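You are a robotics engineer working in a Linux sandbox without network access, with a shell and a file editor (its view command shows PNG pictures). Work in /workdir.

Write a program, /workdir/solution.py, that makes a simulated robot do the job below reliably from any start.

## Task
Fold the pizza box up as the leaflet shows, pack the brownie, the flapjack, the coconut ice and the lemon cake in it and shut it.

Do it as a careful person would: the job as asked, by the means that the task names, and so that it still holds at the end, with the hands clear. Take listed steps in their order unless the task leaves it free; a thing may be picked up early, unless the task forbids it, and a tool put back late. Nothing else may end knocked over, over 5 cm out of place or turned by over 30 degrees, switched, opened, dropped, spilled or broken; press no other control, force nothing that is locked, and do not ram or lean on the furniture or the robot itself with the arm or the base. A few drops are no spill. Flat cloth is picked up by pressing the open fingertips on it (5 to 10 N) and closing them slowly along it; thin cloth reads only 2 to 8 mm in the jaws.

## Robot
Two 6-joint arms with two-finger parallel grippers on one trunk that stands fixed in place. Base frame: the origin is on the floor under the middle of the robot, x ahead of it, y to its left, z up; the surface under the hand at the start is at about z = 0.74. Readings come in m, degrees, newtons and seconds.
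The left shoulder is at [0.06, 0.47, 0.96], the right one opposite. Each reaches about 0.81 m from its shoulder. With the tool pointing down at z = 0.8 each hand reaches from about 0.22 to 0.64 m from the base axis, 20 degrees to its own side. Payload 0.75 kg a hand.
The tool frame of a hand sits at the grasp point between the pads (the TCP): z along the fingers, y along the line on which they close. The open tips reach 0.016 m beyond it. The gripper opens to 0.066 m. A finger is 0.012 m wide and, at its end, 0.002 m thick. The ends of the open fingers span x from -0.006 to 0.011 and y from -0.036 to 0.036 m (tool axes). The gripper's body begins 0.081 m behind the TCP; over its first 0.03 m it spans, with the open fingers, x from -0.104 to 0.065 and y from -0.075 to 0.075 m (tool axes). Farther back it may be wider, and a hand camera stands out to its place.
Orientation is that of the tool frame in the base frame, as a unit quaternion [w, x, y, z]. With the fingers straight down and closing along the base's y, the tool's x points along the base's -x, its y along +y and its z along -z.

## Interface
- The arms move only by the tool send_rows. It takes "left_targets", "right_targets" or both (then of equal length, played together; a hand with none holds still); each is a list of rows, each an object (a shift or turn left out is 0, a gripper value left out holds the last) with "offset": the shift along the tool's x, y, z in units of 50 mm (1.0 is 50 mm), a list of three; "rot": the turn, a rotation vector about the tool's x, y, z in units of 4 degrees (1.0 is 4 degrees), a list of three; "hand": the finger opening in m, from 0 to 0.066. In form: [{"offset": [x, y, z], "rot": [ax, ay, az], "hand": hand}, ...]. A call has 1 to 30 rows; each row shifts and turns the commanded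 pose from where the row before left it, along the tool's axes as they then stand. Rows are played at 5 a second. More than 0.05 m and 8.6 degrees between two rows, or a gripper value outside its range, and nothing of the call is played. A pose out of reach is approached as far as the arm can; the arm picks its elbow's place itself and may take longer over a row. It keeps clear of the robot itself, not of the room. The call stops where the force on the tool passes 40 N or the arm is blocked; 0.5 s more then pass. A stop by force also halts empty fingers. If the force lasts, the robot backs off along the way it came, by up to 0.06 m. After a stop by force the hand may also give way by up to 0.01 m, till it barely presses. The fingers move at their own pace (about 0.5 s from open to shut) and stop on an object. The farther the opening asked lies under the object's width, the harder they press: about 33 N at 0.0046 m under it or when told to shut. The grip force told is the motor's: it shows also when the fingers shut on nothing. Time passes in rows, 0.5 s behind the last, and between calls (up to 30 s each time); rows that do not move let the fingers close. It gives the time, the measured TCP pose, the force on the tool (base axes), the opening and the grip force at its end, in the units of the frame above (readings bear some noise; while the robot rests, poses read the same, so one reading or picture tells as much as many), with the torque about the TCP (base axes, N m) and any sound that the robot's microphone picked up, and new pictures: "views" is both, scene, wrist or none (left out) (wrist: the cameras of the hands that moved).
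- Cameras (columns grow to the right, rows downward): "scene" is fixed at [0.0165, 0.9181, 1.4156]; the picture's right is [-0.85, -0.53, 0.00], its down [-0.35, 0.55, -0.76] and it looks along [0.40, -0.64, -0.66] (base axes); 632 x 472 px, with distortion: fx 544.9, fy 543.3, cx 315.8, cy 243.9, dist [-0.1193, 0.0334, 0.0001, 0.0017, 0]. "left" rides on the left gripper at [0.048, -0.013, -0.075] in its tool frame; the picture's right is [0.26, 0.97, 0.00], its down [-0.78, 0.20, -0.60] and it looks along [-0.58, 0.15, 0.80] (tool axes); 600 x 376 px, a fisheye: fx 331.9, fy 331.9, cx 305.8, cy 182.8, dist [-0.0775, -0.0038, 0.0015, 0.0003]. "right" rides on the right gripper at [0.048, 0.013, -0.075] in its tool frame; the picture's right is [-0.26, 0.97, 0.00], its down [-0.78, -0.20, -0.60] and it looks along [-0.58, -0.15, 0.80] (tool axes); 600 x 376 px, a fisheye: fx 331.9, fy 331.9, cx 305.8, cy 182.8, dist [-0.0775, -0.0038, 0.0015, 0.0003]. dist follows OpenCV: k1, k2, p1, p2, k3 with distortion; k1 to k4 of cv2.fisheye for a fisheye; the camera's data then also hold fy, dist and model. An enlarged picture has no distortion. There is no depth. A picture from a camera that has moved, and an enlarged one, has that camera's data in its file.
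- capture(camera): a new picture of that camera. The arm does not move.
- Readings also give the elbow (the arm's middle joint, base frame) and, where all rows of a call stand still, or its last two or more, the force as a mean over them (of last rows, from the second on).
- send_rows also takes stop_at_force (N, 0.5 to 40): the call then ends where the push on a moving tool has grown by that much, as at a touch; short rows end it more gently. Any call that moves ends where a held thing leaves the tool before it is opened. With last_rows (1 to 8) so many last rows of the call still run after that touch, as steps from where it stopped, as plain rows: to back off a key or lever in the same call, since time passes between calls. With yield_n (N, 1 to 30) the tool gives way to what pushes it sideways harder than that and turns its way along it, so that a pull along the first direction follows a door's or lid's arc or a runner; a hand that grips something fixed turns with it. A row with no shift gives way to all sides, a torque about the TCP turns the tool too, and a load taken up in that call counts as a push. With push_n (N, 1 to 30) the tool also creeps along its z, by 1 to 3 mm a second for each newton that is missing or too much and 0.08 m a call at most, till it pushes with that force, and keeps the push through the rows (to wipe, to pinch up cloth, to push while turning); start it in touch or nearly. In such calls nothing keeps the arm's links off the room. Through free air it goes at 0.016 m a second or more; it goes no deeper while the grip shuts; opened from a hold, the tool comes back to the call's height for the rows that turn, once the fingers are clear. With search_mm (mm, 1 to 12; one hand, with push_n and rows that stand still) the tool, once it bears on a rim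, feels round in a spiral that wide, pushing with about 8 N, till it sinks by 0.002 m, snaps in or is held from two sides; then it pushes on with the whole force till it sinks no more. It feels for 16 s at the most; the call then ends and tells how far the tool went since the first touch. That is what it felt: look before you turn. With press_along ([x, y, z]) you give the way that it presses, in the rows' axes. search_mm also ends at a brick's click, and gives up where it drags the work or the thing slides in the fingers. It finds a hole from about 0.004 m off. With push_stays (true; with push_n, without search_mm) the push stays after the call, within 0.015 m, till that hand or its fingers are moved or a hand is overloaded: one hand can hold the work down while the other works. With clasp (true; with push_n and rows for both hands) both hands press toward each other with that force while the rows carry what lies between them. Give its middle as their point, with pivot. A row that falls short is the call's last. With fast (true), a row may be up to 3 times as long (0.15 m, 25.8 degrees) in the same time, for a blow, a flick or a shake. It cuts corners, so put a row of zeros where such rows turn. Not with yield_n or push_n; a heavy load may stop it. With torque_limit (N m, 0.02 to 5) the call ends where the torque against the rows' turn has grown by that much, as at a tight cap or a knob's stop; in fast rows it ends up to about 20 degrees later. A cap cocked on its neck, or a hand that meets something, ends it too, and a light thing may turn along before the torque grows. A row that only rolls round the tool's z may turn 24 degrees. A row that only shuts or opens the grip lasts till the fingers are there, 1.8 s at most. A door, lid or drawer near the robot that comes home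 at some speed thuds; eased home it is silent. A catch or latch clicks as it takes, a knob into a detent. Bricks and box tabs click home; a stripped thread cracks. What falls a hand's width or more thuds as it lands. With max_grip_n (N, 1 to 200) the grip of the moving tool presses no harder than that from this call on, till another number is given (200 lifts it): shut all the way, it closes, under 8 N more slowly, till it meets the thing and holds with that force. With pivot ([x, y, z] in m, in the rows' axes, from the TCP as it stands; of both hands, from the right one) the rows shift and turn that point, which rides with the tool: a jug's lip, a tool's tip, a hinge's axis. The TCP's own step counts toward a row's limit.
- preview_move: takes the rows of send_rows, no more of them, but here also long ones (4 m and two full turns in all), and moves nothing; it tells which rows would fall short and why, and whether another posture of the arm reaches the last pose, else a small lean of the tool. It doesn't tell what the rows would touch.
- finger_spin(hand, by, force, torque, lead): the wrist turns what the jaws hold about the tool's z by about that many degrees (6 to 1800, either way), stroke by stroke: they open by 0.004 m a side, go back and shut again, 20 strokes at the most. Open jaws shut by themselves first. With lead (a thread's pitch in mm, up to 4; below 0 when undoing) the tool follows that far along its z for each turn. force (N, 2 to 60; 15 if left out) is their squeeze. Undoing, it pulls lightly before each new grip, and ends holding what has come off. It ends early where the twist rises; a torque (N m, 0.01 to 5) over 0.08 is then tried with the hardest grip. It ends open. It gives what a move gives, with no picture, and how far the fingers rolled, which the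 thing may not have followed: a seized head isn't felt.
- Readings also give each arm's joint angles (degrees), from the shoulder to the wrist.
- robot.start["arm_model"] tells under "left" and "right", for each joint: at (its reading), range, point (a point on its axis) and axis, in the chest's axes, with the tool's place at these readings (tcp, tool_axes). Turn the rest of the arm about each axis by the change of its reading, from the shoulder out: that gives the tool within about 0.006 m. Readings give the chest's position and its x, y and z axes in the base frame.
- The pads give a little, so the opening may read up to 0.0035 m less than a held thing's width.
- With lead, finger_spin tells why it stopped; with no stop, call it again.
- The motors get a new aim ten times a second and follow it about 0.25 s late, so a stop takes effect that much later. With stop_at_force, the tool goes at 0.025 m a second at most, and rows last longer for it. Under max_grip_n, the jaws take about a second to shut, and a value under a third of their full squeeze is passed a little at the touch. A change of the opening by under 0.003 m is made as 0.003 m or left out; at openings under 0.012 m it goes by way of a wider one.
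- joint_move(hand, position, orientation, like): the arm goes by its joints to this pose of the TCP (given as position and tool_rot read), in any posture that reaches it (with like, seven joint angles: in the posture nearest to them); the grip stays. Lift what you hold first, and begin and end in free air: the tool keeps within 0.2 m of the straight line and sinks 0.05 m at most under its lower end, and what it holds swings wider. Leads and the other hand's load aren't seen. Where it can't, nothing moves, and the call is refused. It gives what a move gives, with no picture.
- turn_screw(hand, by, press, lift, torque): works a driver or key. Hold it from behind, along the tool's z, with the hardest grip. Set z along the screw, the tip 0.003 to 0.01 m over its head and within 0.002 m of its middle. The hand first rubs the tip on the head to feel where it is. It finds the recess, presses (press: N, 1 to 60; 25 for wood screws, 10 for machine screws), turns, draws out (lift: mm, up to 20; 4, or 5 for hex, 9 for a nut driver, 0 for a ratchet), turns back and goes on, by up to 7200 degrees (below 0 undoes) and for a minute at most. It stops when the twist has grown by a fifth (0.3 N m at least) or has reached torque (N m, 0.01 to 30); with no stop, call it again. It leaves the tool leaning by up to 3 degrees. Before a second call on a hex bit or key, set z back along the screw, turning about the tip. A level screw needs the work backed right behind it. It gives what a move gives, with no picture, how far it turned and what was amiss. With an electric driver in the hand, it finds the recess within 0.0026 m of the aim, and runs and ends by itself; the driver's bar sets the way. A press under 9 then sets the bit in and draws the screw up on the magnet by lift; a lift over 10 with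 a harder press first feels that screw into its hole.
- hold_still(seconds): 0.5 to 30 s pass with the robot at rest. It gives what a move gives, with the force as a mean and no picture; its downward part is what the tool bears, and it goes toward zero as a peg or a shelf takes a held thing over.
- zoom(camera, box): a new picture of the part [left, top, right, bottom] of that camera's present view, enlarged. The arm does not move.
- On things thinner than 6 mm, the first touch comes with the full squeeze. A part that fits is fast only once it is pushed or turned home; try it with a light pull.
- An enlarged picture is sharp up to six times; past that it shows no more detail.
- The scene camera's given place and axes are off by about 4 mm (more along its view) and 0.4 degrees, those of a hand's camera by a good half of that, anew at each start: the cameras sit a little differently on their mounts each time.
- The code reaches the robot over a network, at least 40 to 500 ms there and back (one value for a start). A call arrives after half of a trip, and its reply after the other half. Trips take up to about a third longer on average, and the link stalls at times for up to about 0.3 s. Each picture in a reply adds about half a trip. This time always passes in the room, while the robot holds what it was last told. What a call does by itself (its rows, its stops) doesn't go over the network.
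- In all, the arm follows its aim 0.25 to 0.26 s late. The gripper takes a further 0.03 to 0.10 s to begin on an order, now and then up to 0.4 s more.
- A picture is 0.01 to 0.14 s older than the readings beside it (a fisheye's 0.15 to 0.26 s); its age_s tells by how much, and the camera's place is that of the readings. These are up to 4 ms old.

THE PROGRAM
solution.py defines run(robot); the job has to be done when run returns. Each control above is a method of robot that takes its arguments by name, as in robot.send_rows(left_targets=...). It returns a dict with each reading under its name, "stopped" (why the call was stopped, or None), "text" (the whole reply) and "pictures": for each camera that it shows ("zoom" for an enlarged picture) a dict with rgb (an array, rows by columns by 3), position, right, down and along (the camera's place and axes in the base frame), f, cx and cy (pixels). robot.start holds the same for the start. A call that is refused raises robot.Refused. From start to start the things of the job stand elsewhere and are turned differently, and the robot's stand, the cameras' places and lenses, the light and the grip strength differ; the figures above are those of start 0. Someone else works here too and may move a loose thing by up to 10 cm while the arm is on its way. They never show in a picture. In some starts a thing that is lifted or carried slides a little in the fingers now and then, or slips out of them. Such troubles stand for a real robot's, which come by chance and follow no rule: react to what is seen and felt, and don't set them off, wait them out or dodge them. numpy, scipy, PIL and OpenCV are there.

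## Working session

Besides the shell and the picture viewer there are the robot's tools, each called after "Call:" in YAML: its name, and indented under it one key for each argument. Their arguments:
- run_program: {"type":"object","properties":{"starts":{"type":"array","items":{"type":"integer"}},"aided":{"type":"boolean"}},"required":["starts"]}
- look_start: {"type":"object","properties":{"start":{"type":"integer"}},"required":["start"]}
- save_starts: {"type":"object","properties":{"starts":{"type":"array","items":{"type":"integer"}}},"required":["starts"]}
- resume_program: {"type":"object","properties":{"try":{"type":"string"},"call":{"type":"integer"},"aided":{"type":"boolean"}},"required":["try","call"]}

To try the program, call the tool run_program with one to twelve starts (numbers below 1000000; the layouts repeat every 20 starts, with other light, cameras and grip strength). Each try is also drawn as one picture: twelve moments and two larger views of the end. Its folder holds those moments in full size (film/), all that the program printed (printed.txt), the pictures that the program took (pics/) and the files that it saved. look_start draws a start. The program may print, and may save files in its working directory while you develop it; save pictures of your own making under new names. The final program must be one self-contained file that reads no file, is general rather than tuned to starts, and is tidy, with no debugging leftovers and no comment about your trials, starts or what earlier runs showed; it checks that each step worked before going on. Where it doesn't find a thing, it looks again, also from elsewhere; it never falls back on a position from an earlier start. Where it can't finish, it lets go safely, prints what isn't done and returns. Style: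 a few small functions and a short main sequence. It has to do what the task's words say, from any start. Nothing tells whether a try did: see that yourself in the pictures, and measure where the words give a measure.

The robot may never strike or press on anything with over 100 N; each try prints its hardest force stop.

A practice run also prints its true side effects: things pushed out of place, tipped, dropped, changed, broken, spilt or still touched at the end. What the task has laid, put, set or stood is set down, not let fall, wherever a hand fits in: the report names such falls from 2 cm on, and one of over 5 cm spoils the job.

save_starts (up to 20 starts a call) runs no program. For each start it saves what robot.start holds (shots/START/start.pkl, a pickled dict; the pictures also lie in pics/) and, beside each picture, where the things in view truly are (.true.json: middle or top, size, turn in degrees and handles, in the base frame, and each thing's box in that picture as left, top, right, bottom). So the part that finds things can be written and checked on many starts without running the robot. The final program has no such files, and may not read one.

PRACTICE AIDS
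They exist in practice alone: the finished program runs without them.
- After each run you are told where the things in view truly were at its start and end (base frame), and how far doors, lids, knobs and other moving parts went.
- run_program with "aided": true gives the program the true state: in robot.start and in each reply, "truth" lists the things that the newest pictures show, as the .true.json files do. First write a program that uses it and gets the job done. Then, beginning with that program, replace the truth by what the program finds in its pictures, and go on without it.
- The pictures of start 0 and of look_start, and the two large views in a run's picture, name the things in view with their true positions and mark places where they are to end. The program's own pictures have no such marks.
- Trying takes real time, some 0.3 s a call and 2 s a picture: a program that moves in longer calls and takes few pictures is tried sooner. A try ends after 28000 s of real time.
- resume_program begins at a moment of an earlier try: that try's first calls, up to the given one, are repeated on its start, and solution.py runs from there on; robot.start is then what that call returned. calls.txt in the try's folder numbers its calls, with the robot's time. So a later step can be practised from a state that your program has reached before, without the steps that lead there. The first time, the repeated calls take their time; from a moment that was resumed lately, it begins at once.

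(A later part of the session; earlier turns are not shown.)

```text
truly, at the start (base frame, m): pizza box middle [0.369, 0.204, 0.741], turned -5.0 degrees; brownie middle [0.419, -0.168, 0.759], turned -9.0 degrees; pizza box inside top [0.369, 0.206, 0.743], turned -5.0 degrees; flapjack middle [0.334, -0.155, 0.759], turned -8.0 degrees; coconut ice middle [0.403, -0.267, 0.759], turned -6.0 degrees; lemon cake middle [0.318, -0.254, 0.759], turned -9.0 degrees; square cake slab middle [0.369, -0.211, 0.744], turned -9.0 degrees; pizza box front wall middle [0.359, 0.087, 0.741], turned to -0.0 degrees (shut 90.0, open 0.0); pizza box wall top middle [0.357, 0.058, 0.741], turned to -0.0 degrees (shut 90.0, open 0.0); pizza box left front ear middle [0.247, 0.097, 0.741], turned to -0.0 degrees (shut 90.0, open 0.0); pizza box inner wall middle [0.354, 0.03, 0.741], turned to 0.0 degrees (shut 90.0, open 0.0); pizza box left side middle [0.258, 0.214, 0.741], turned to 0.0 degrees (shut 90.0, open 0.0); pizza box right front ear middle [0.471, 0.077, 0.741], turned to -0.0 degrees (shut 90.0, open 0.0); pizza box right side middle [0.481, 0.194, 0.741], turned to 0.0 degrees (shut 90.0, open 0.0); pizza box back wall middle [0.379, 0.321, 0.741], turned to -0.0 degrees (shut 90.0, open 0.0); pizza box left back ear middle [0.268, 0.33, 0.741], turned to 0.0 degrees (shut 90.0, open 0.0)
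truly, at the end (base frame, m): pizza box middle [0.313, 0.057, 0.741], turned -9.0 degrees; square cake slab middle [0.369, -0.211, 0.744], turned -9.0 degrees; pizza box back wall middle [0.328, 0.148, 0.767], turned to 87.7 degrees (shut 90.0, open 0.0); feeding bottle middle [0.49, -0.68, 0.793], turned -90.0 degrees; pizza box lid middle [0.314, 0.064, 0.79], turned to 94.0 degrees (shut 90.0, open 0.0); pizza box wall top middle [0.298, -0.031, 0.793], turned to 76.2 degrees (shut 90.0, open 0.0); pizza box left lid wing middle [0.232, 0.074, 0.77], turned to 88.0 degrees (shut 90.0, open 0.0); pizza box front wall middle [0.298, -0.034, 0.767], turned to 89.7 degrees (shut 90.0, open 0.0); pizza box left side middle [0.227, 0.071, 0.767], turned to 89.5 degrees (shut 90.0, open 0.0); pizza box inner wall middle [0.299, -0.027, 0.769], turned to 103.6 degrees (shut 90.0, open 0.0); leaflet middle [0.672, 0.286, 0.873], turned -84.0 degrees
truly, parts that move: pizza box front wall turns from 90 (shut) to 0 (open) degrees: -0 at the start, -1.1 to 93.7 on the way, 89.7 at the end; pizza box wall top turns from 90 (shut) to 0 (open) degrees: -0 at the start, -0.2 to 79.9 on the way, 76.2 at the end; pizza box left front ear turns from 90 (shut) to 0 (open) degrees: -0 at the start, -9.2 to 140.8 on the way, 89.6 at the end; pizza box inner wall turns from 90 (shut) to 0 (open) degrees: 0 at the start, -0.6 to 146.5 on the way, 103.6 at the end; pizza box left side turns from 90 (shut) to 0 (open) degrees: 0 at the start, 0 to 138.9 on the way, 89.5 at the end; pizza box right front ear turns from 90 (shut) to 0 (open) degrees: -0 at the start, -4.5 to 139.4 on the way, 89.6 at the end; pizza box right side turns from 90 (shut) to 0 (open) degrees: 0 at the start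, 0 to 136.8 on the way, 89.5 at the end; pizza box back wall turns from 90 (shut) to 0 (open) degrees: -0 at the start, -1 to 90.7 on the way, 87.7 at the end

start 135: the program ran to its end; ended at 1594 s after 1049 calls; force stops 0; side effects: none; picture: runs/070_start135/film.png
truly, at the start (base frame, m): pizza box middle [0.295, 0.323, 0.741], turned -2.0 degrees; brownie middle [0.407, -0.15, 0.759], turned -137.0 degrees; pizza box inside top [0.295, 0.325, 0.743], turned -2.0 degrees; flapjack middle [0.469, -0.091, 0.759], turned -136.0 degrees; coconut ice middle [0.338, -0.077, 0.759], turned -133.0 degrees; lemon cake middle [0.401, -0.018, 0.759], turned -136.0 degrees; pizza box right side middle [0.407, 0.32, 0.741], turned to 0.0 degrees (shut 90.0, open 0.0); pizza box right back ear middle [0.41, 0.437, 0.741], turned to 0.0 degrees (shut 90.0, open 0.0); leaflet middle [0.628, 0.344, 0.873], turned -98.0 degrees; pizza box back wall middle [0.298, 0.44, 0.741], turned to -0.0 degrees (shut 90.0, open 0.0); pizza box right front ear middle [0.404, 0.203, 0.741], turned to -0.0 degrees (shut 90.0, open 0.0); square cake slab middle [0.404, -0.084, 0.744], turned -137.0 degrees; pizza box front wall middle [0.292, 0.206, 0.741], turned to -0.0 degrees (shut 90.0, open 0.0); pizza box wall top middle [0.291, 0.177, 0.741], turned to -0.0 degrees (shut 90.0, open 0.0); pizza box right lid wing middle [0.403, 0.553, 0.741], turned to 0.0 degrees (shut 90.0, open 0.0); pizza box left side middle [0.183, 0.326, 0.741], turned to 0.0 degrees (shut 90.0, open 0.0)
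truly, at the end (base frame, m): pizza box middle [0.3, 0.138, 0.741], turned 7.0 degrees; pizza box inside top [0.3, 0.14, 0.743], turned 7.0 degrees; feeding bottle middle [0.44, -0.58, 0.793], turned -90.0 degrees; pizza box back wall middle [0.289, 0.23, 0.767], turned to 87.7 degrees (shut 90.0, open 0.0); pizza box lid middle [0.3, 0.145, 0.79], turned to 94.2 degrees (shut 90.0, open 0.0); feeding bottle middle [0.44, -0.67, 0.793], turned -110.0 degrees; pizza box left lid wing middle [0.218, 0.132, 0.77], turned to 88.0 degrees (shut 90.0, open 0.0); pizza box right side middle [0.387, 0.149, 0.767], turned to 89.5 degrees (shut 90.0, open 0.0); pizza box left side middle [0.214, 0.128, 0.767], turned to 89.5 degrees (shut 90.0, open 0.0); leaflet middle [0.628, 0.344, 0.873], turned -98.0 degrees; square cake slab middle [0.404, -0.084, 0.744], turned -137.0 degrees; feeding bottle middle [0.44, -0.76, 0.793], turned -70.0 degrees; pizza box wall top middle [0.311, 0.05, 0.793], turned to 75.3 degrees (shut 90.0, open 0.0); pizza box inner wall middle [0.311, 0.054, 0.769], turned to 104.1 degrees (shut 90.0, open 0.0); pizza box front wall middle [0.312, 0.047, 0.767], turned to 89.7 degrees (shut 90.0, open 0.0)
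truly, parts that move: pizza box right side turns from 90 (shut) to 0 (open) degrees: 0 at the start, 0 to 137.9 on the way, 89.5 at the end; pizza box right back ear turns from 90 (shut) to 0 (open) degrees: 0 at the start, -5.9 to 163.8 on the way, 89.6 at the end; pizza box back wall turns from 90 (shut) to 0 (open) degrees: -0 at the start, -0.8 to 90.7 on the way, 87.7 at the end; pizza box right front ear turns from 90 (shut) to 0 (open) degrees: -0 at the start, -5.9 to 139.4 on the way, 89.6 at the end; pizza box front wall turns from 90 (shut) to 0 (open) degrees: -0 at the start, -0.8 to 92.3 on the way, 89.7 at the end; pizza box wall top turns from 90 (shut) to 0 (open) degrees: -0 at the start, -0.6 to 79.9 on the way, 75.3 at the end; pizza box right lid wing turns from 90 (shut) to 0 (open) degrees: 0 at the start, 0 to 159.5 on the way, 88 at the end; pizza box left side turns from 90 (shut) to 0 (open) degrees: 0 at the start, 0 to 131.7 on the way, 89.5 at the end

start 136: the program ran to its end; ended at 1757 s after 1092 calls; force stops 0; side effects: none; picture: runs/070_start136/film.png
truly, at the start (base frame, m): pizza box middle [0.255, 0.065, 0.741], turned -6.0 degrees; brownie middle [0.355, -0.319, 0.759], turned -131.0 degrees; pizza box inside top [0.255, 0.067, 0.743], turned -6.0 degrees; flapjack middle [0.411, -0.254, 0.759], turned -130.0 degrees; coconut ice middle [0.279, -0.254, 0.759], turned -127.0 degrees; lemon cake middle [0.336, -0.188, 0.759], turned -131.0 degrees; pizza box front wall middle [0.242, -0.051, 0.741], turned to -0.0 degrees (shut 90.0, open 0.0); pizza box right front ear middle [0.354, -0.063, 0.741], turned to -0.0 degrees (shut 90.0, open 0.0); pizza box wall top middle [0.239, -0.08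, 0.741], turned to -0.0 degrees (shut 90.0, open 0.0); pizza box right side middle [0.366, 0.053, 0.741], turned to 0.0 degrees (shut 90.0, open 0.0); pizza box inner wall middle [0.236, -0.108, 0.741], turned to 0.0 degrees (shut 90.0, open 0.0); pizza box left side middle [0.143, 0.078, 0.741], turned to -0.0 degrees (shut 90.0, open 0.0); pizza box back wall middle [0.267, 0.182, 0.741], turned to -0.0 degrees (shut 90.0, open 0.0); square cake slab middle [0.345, -0.254, 0.744], turned -131.0 degrees; pizza box right back ear middle [0.379, 0.169, 0.741], turned to 0.0 degrees (shut 90.0, open 0.0); pizza box left back ear middle [0.156, 0.194, 0.741], turned to 0.0 degrees (shut 90.0, open 0.0)
truly, at the end (base frame, m): pizza box middle [0.332, 0.045, 0.741], turned -9.0 degrees; pizza box inside top [0.332, 0.047, 0.743], turned -9.0 degrees; square cake slab middle [0.345, -0.254, 0.744], turned -131.0 degrees; pizza box back wall middle [0.347, 0.136, 0.767], turned to 87.9 degrees (shut 90.0, open 0.0); leaflet middle [0.597, 0.265, 0.873], turned -83.0 degrees; feeding bottle middle [0.44, -0.73, 0.793], turned -90.0 degrees; pizza box wall top middle [0.318, -0.042, 0.793], turned to 74.3 degrees (shut 90.0, open 0.0); pizza box front wall middle [0.317, -0.045, 0.767], turned to 89.8 degrees (shut 90.0, open 0.0); pizza box inner wall middle [0.318, -0.039, 0.769], turned to 105.9 degrees (shut 90.0, open 0.0); pizza box lid flap middle [0.319, -0.035, 0.765], turned to 84.0 degrees (shut 90.0, open 0.0); pizza box lid middle [0.333, 0.052, 0.789], turned to 94.3 degrees (shut 90.0, open 0.0); pizza box left lid wing middle [0.251, 0.063, 0.769], turned to 88.0 degrees (shut 90.0, open 0.0); pizza box left side middle [0.246, 0.059, 0.767], turned to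 89.6 degrees (shut 90.0, open 0.0)
truly, parts that move: pizza box front wall turns from 90 (shut) to 0 (open) degrees: -0 at the start, -1.5 to 96 on the way, 89.8 at the end; pizza box right front ear turns from 90 (shut) to 0 (open) degrees: -0 at the start, -11.4 to 141 on the way, 89.6 at the end; pizza box wall top turns from 90 (shut) to 0 (open) degrees: -0 at the start, -0.2 to 80.7 on the way, 74.3 at the end; pizza box right side turns from 90 (shut) to 0 (open) degrees: 0 at the start, 0 to 140.1 on the way, 89.6 at the end; pizza box inner wall turns from 90 (shut) to 0 (open) degrees: 0 at the start, -0.3 to 154.9 on the way, 105.9 at the end; pizza box left side turns from 90 (shut) to 0 (open) degrees: -0 at the start, -0.2 to 135.2 on the way, 89.6 at the end; pizza box back wall turns from 90 (shut) to 0 (open) degrees: -0 at the start, -1.1 to 90.7 on the way, 87.9 at the end; pizza box right back ear turns from 90 (shut) to 0 (open) degrees: 0 at the start, -11.4 to 163.7 on the way, 90.8 at the end

start 137: the program ran to its end; ended at 1522 s after 989 calls; force stops 1, the hardest at 41 N; side effects: none; picture: runs/070_start137/film.png
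truly, at the start (base frame, m): pizza box middle [0.356, 0.141, 0.741], turned 31.0 degrees; brownie middle [0.446, -0.279, 0.759], turned -128.0 degrees; pizza box inside top [0.355, 0.142, 0.743], turned 31.0 degrees; flapjack middle [0.499, -0.211, 0.759], turned -127.0 degrees; coconut ice middle [0.368, -0.217, 0.759], turned -125.0 degrees; lemon cake middle [0.42, -0.15, 0.759], turned -128.0 degrees; pizza box front wall middle [0.416, 0.04, 0.741], turned to -0.0 degrees (shut 90.0, open 0.0); pizza box left front ear middle [0.32, -0.018, 0.741], turned to -0.0 degrees (shut 90.0, open 0.0); pizza box left side middle [0.259, 0.083, 0.741], turned to 0.0 degrees (shut 90.0, open 0.0); pizza box wall top middle [0.43, 0.015, 0.741], turned to -0.0 degrees (shut 90.0, open 0.0); pizza box inner wall middle [0.445, -0.009, 0.741], turned to -0.0 degrees (shut 90.0, open 0.0); pizza box right front ear middle [0.512, 0.097, 0.741], turned to -0.0 degrees (shut 90.0, open 0.0); pizza box right side middle [0.452, 0.198, 0.741], turned to 0.0 degrees (shut 90.0, open 0.0); pizza box back wall middle [0.295, 0.241, 0.741], turned to -0.0 degrees (shut 90.0, open 0.0); pizza box left back ear middle [0.2, 0.184, 0.741], turned to 0.0 degrees (shut 90.0, open 0.0); square cake slab middle [0.433, -0.214, 0.744], turned -128.0 degrees
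truly, at the end (base frame, m): pizza box middle [0.308, 0.057, 0.741], turned -8.0 degrees; pizza box inside top [0.308, 0.059, 0.743], turned -8.0 degrees; square cake slab middle [0.433, -0.214, 0.744], turned -128.0 degrees; feeding bottle middle [0.44, -0.68, 0.793], turned -90.0 degrees; pizza box back wall middle [0.321, 0.149, 0.767], turned to 87.6 degrees (shut 90.0, open 0.0); pizza box wall top middle [0.295, -0.03, 0.793], turned to 74.7 degrees (shut 90.0, open 0.0); pizza box lid middle [0.309, 0.064, 0.791], turned to 93.6 degrees (shut 90.0, open 0.0); pizza box front wall middle [0.294, -0.033, 0.767], turned to 89.7 degrees (shut 90.0, open 0.0); pizza box left lid wing middle [0.226, 0.073, 0.771], turned to 88.4 degrees (shut 90.0, open 0.0); pizza box inner wall middle [0.295, -0.027, 0.769], turned to 104.6 degrees (shut 90.0, open 0.0); pizza box left side middle [0.222, 0.07, 0.767], turned to 89.4 degrees (shut 90.0, open 0.0); feeding bottle middle [0.44, -0.77, 0.793], turned -110.0 degrees; pizza box lid flap middle [0.296, -0.022, 0.768], turned to 85.7 degrees (shut 90.0, open 0.0)
truly, parts that move: pizza box front wall turns from 90 (shut) to 0 (open) degrees: -0 at the start, -2.2 to 92.2 on the way, 89.7 at the end; pizza box left front ear turns from 90 (shut) to 0 (open) degrees: -0 at the start, -5.4 to 140.8 on the way, 89.6 at the end; pizza box left side turns from 90 (shut) to 0 (open) degrees: 0 at the start, 0 to 134.6 on the way, 89.4 at the end; pizza box wall top turns from 90 (shut) to 0 (open) degrees: -0 at the start, -0.1 to 79.9 on the way, 74.7 at the end; pizza box inner wall turns from 90 (shut) to 0 (open) degrees: -0 at the start, -0.7 to 155.2 on the way, 104.6 at the end; pizza box right front ear turns from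 90 (shut) to 0 (open) degrees: -0 at the start, -2.3 to 142.3 on the way, 89.6 at the end; pizza box right side turns from 90 (shut) to 0 (open) degrees: 0 at the start, 0 to 135.2 on the way, 89.4 at the end; pizza box back wall turns from 90 (shut) to 0 (open) degrees: -0 at the start, -0.5 to 90.7 on the way, 87.6 at the end

start 118: the program ran to its end; ended at 1695 s after 976 calls; force stops 0; side effects: none; picture: runs/070_start118/film.png
truly, at the start (base frame, m): pizza box middle [0.392, 0.191, 0.741], turned 3.0 degrees; brownie middle [0.499, -0.299, 0.759], turned -117.0 degrees; pizza box inside top [0.391, 0.193, 0.743], turned 3.0 degrees; flapjack middle [0.537, -0.222, 0.759], turned -115.0 degrees; coconut ice middle [0.41, -0.255, 0.759], turned -113.0 degrees; lemon cake middle [0.448, -0.178, 0.759], turned -116.0 degrees; square cake slab middle [0.473, -0.238, 0.744], turned -116.0 degrees; pizza box left front ear middle [0.285, 0.069, 0.741], turned to -0.0 degrees (shut 90.0, open 0.0); pizza box wall top middle [0.398, 0.045, 0.741], turned to -0.0 degrees (shut 90.0, open 0.0); pizza box front wall middle [0.397, 0.074, 0.741], turned to -0.0 degrees (shut 90.0, open 0.0); pizza box inner wall middle [0.399, 0.017, 0.741], turned to 0.0 degrees (shut 90.0, open 0.0); pizza box left side middle [0.28, 0.186, 0.741], turned to 0.0 degrees (shut 90.0, open 0.0); pizza box right front ear middle [0.509, 0.079, 0.741], turned to -0.0 degrees (shut 90.0, open 0.0); pizza box left back ear middle [0.274, 0.303, 0.741], turned to 0.0 degrees (shut 90.0, open 0.0); pizza box right side middle [0.504, 0.196, 0.741], turned to 0.0 degrees (shut 90.0, open 0.0); pizza box back wall middle [0.386, 0.308, 0.741], turned to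 -0.0 degrees (shut 90.0, open 0.0)
truly, at the end (base frame, m): pizza box middle [0.363, 0.015, 0.741], turned 1.0 degrees; pizza box inside top [0.363, 0.016, 0.743], turned 1.0 degrees; square cake slab middle [0.473, -0.238, 0.744], turned -116.0 degrees; pizza box wall top middle [0.364, -0.074, 0.793], turned to 76.4 degrees (shut 90.0, open 0.0); pizza box front wall middle [0.364, -0.077, 0.767], turned to 89.6 degrees (shut 90.0, open 0.0); pizza box inner wall middle [0.364, -0.07, 0.769], turned to 102.8 degrees (shut 90.0, open 0.0); pizza box back wall middle [0.361, 0.107, 0.767], turned to 87.6 degrees (shut 90.0, open 0.0); feeding bottle middle [0.54, -0.73, 0.793], turned -90.0 degrees
truly, parts that move: pizza box left front ear turns from 90 (shut) to 0 (open) degrees: -0 at the start, -4.7 to 140.9 on the way, 89.6 at the end; pizza box wall top turns from 90 (shut) to 0 (open) degrees: -0 at the start, -0.2 to 80 on the way, 76.4 at the end; pizza box front wall turns from 90 (shut) to 0 (open) degrees: -0 at the start, -1.7 to 94.8 on the way, 89.6 at the end; pizza box inner wall turns from 90 (shut) to 0 (open) degrees: 0 at the start, -0.4 to 143.9 on the way, 102.8 at the end; pizza box left side turns from 90 (shut) to 0 (open) degrees: 0 at the start, 0 to 135.8 on the way, 89.5 at the end; pizza box right front ear turns from 90 (shut) to 0 (open) degrees: -0 at the start, -5.5 to 140.1 on the way, 89.6 at the end; pizza box left back ear turns from 90 (shut) to 0 (open) degrees: 0 at the start, -2.7 to 163.3 on the way, 89.5 at the end; pizza box right side turns from 90 (shut) to 0 (open) degrees: 0 at the start, 0 to 137.2 on the way, 89.5 at the end

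start 139: the program ran to its end; ended at 1851 s after 1148 calls; force stops 2, the hardest at 40 N; side effects: none; picture: runs/070_start139/film.png
truly, at the start (base frame, m): pizza box middle [0.308, 0.185, 0.741], turned 0.0 degrees; brownie middle [0.427, -0.08, 0.759], turned 60.0 degrees; pizza box inside top [0.308, 0.186, 0.743], turned 0.0 degrees; flapjack middle [0.385, -0.155, 0.759], turned 62.0 degrees; coconut ice middle [0.514, -0.129, 0.759], turned 64.0 degrees; lemon cake middle [0.472, -0.204, 0.759], turned 61.0 degrees; pizza box front wall middle [0.308, 0.068, 0.741], turned to -0.0 degrees (shut 90.0, open 0.0); square cake slab middle [0.449, -0.142, 0.744], turned 61.0 degrees; pizza box wall top middle [0.308, 0.039, 0.741], turned to -0.0 degrees (shut 90.0, open 0.0); pizza box right side middle [0.42, 0.185, 0.741], turned to 0.0 degrees (shut 90.0, open 0.0); pizza box right front ear middle [0.42, 0.067, 0.741], turned to -0.0 degrees (shut 90.0, open 0.0); pizza box inner wall middle [0.308, 0.01, 0.741], turned to 0.0 degrees (shut 90.0, open 0.0); pizza box left side middle [0.196, 0.185, 0.741], turned to 0.0 degrees (shut 90.0, open 0.0); pizza box left front ear middle [0.196, 0.067, 0.741], turned to -0.0 degrees (shut 90.0, open 0.0); pizza box back wall middle [0.308, 0.302, 0.741], turned to -0.0 degrees (shut 90.0, open 0.0); pizza box right back ear middle [0.42, 0.302, 0.741], turned to 0.0 degrees (shut 90.0, open 0.0)
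truly, at the end (base frame, m): pizza box middle [0.331, 0.133, 0.741], turned 1.0 degrees; brownie middle [0.363, 0.165, 0.754], turned 1.0 degrees; pizza box inside top [0.331, 0.134, 0.743], turned 1.0 degrees; flapjack middle [0.296, 0.165, 0.754], turned -2.0 degrees; coconut ice middle [0.364, 0.107, 0.754], turned 91.0 degrees; lemon cake middle [0.472, -0.204, 0.759], turned 61.0 degrees; pizza box lid flap middle [0.327, 0.404, 0.897], turned to 52.7 degrees (shut 90.0, open 0.0); pizza box left lid wing middle [0.247, 0.324, 0.842], turned to 91.2 degrees (shut 90.0, open 0.0); pizza box lid middle [0.328, 0.334, 0.824], turned to -0.8 degrees (shut 90.0, open 0.0); pizza box right lid wing middle [0.412, 0.326, 0.842], turned to 83.9 degrees (shut 90.0, open 0.0); pizza box back wall middle [0.329, 0.245, 0.757], turned to 37.4 degrees (shut 90.0, open 0.0); pizza box left back ear middle [0.271, 0.217, 0.768], turned to 96.6 degrees (shut 90.0, open 0.0); pizza box right back ear middle [0.388, 0.218, 0.768], turned to 96.6 degrees (shut 90.0, open 0.0); feeding bottle middle [0.44, -0.68, 0.793], turned -90.0 degrees; pizza box left side middle [0.244, 0.131, 0.767], turned to 88.9 degrees (shut 90.0, open 0.0); square cake slab middle [0.449, -0.142, 0.744], turned 61.0 degrees
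truly, parts that move: pizza box front wall turns from 90 (shut) to 0 (open) degrees: -0 at the start, -2.5 to 90.5 on the way, 89.6 at the end; pizza box wall top turns from 90 (shut) to 0 (open) degrees: -0 at the start, -0.3 to 79.7 on the way, 77.1 at the end; pizza box right side turns from 90 (shut) to 0 (open) degrees: 0 at the start, 0 to 140.2 on the way, 88.8 at the end; pizza box right front ear turns from 90 (shut) to 0 (open) degrees: -0 at the start, -11.6 to 140.7 on the way, 89.6 at the end; pizza box inner wall turns from 90 (shut) to 0 (open) degrees: 0 at the start, -0.3 to 146.6 on the way, 101.9 at the end; pizza box left side turns from 90 (shut) to 0 (open) degrees: 0 at the start, 0 to 137.8 on the way, 88.9 at the end; pizza box left front ear turns from 90 (shut) to 0 (open) degrees: -0 at the start, -5.4 to 142.6 on the way, 89.6 at the end; pizza box back wall turns from 90 (shut) to 0 (open) degrees: -0 at the start, -1.3 to 38.5 on the way, 37.4 at the end
```

```bash
cd /workdir; ls dev; wc -l dev/*.py; cat sum.sh; cat mk.sh
```

```text
arm.py
cake.py
cal.py
dbg.py
e1.py
e_id.py
e_loc.py
e_run.py
e_s1.py
lid.py
main.py
old
ops.py
pack.py
resume.txt
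room.py
see.py
v3
v4
  301 dev/arm.py
   46 dev/cake.py
   68 dev/cal.py
  149 dev/dbg.py
    1 dev/e1.py
   19 dev/e_id.py
    7 dev/e_loc.py
   16 dev/e_run.py
   37 dev/e_s1.py
  121 dev/lid.py
   34 dev/main.py
  359 dev/ops.py
  125 dev/pack.py
  181 dev/room.py
  248 dev/see.py
 1712 total
#!/usr/bin/env python3
"""sum.sh [starts...] (env R run, S first stage regex, V=1 verbose): compact summary of a run's logs"""
import sys,re,os,glob
run=os.environ.get('R') or sorted(os.listdir('/workdir/runs'))[-1][:3]
for d in sorted(glob.glob(f'/workdir/runs/{run}_start*'),key=lambda d:int(d.split('start')[1])):
    n=d.split('start')[1]
    if sys.argv[1:] and n not in sys.argv[1:]: continue
    out,old,on,place=f'\n#{n}',{},not os.environ.get('S'),None
    gauge=(0,0,0)
    for f in sorted(glob.glob(f'/workdir/runs/*_start{n}/log.txt')):
        g=re.findall(r'cal place \[(.*)\]',open(f).read())
        if g and f.split('/')[3][:3]<=run: gauge=[float(x) for x in g[0].split()]
    for l in open(d+'/log.txt'):
        l=l.strip(); add=''
        if l.startswith('---'):
            if os.environ.get('S') and re.search(os.environ['S'],l): on=True
            if os.environ.get('E') and re.search(os.environ['E'],l): on=False
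            add='\n '+l[4:].replace('fold_','')+':'
        elif l.startswith('--'): add=' |'
        elif l.startswith(('seen','UNSEEN')):
            m=re.search(r'(\d+) \[(.*?)\] e(\S+) n(\S+) ?(.*)',l); p=[int(x) for x in m[2].split(',')]; e=[int(x)-round(g) for x,g in zip(m[3].split(','),gauge)]
            if l[0]=='U': add+=f' UNSEEN{m[1]}({m[4]})'
            if not place or max(abs(a-b) for a,b in zip(p,place))>12: add+=f' [{m[2]}]'
            place=p
            if max(abs(e[0]),abs(e[1]),2*abs(e[2]))>4 and l[0]=='s': add+=' e'+','.join(map(str,e))
            for k,v,err in re.findall(r'(\w+)=(-?\d+)(?:\((\S+)\))?',m[5]):
                v,err=int(v),int(err or 0); o=old.get(k,(0,0))
                if abs(v-o[0])>(2 if v<10 else 6) or abs(err)>7 and abs(err-o[1])>5: add+=f' {k}={v}'+(f'({err:+})' if err else ''); old[k]=v,err
        elif l.startswith('STOP '): add=' STOP'+(re.findall(r'at (\d+) N',l) or ['slip'])[0]
        elif l.startswith('STOPPED'): add=' NOREACH' if 'reach' in l else ''
        elif l.startswith('REACH'): add=' GUARD'+l.split()[1]
        elif l.startswith('HEARD'): add=' '+re.search(r'heard: ([^\'"]*)',l)[1]
        elif l.startswith('reached'): add=' r'+l.split()[1]
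        elif l.startswith('room'): w=l.split(); add=f' room{w[1]},{w[2]}' if min(int(w[1]),int(w[2]))<2 else ''
        elif l.startswith('carry'): add=' >pull' if 'pull' in l else ' >'
        elif l.startswith('CKPT'): add=' @'+l.split()[2]
        elif l.startswith('cal place'): add=' '+l[10:]
        elif l.startswith(('TROUBLE','MOVED','REFUSED','cake','File','Error')): add=' '+l[:150]
        if on or l.startswith('TROUBLE'): out+=add
    print(out,end='')
print()
#!/bin/bash
# mk.sh [extra dev files]: the program, plus e.g. "dbg e1"
cd /workdir; out=""; for f in arm see cake cal room ops lid pack main "$@"; do out="$out dev/$f.py"; done; cat $out > solution.py; python3 -m py_compile solution.py; date
```

```bash
cd /workdir; R=070 S=pack ./sum.sh 125 139 | cut -c1-260 | head -200
```

```text
#125
 pack: cake coco seen 850 417,-65,19,14 e5,-7,-2 MOVED coconut ice [0.41, 0.175, 0.821] [0.409, 0.177, 0.755] -1.0 1 cake coco seen 861 415,175,14,2 e6,-2,2 > MOVED coconut ice [0.41, 0.176, 0.754] [0.339, 0.12, 0.755] 16.0 1 [316,79,16] cake lemo seen 886 497
#139
 pack: > [292,64,-7] cake brow seen 913 439,-87,19,63 e12,-7,3 MOVED brownie [0.329, 0.095, 0.819] [0.329, 0.092, 0.754] -7.0 0 cake brow seen 927 343,96,14,20 e14,4,26 cake flap seen 941 393,-160,19,64 e8,-5,2 MOVED flapjack [0.263, 0.101, 0.819] [0.263, 0.10
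```

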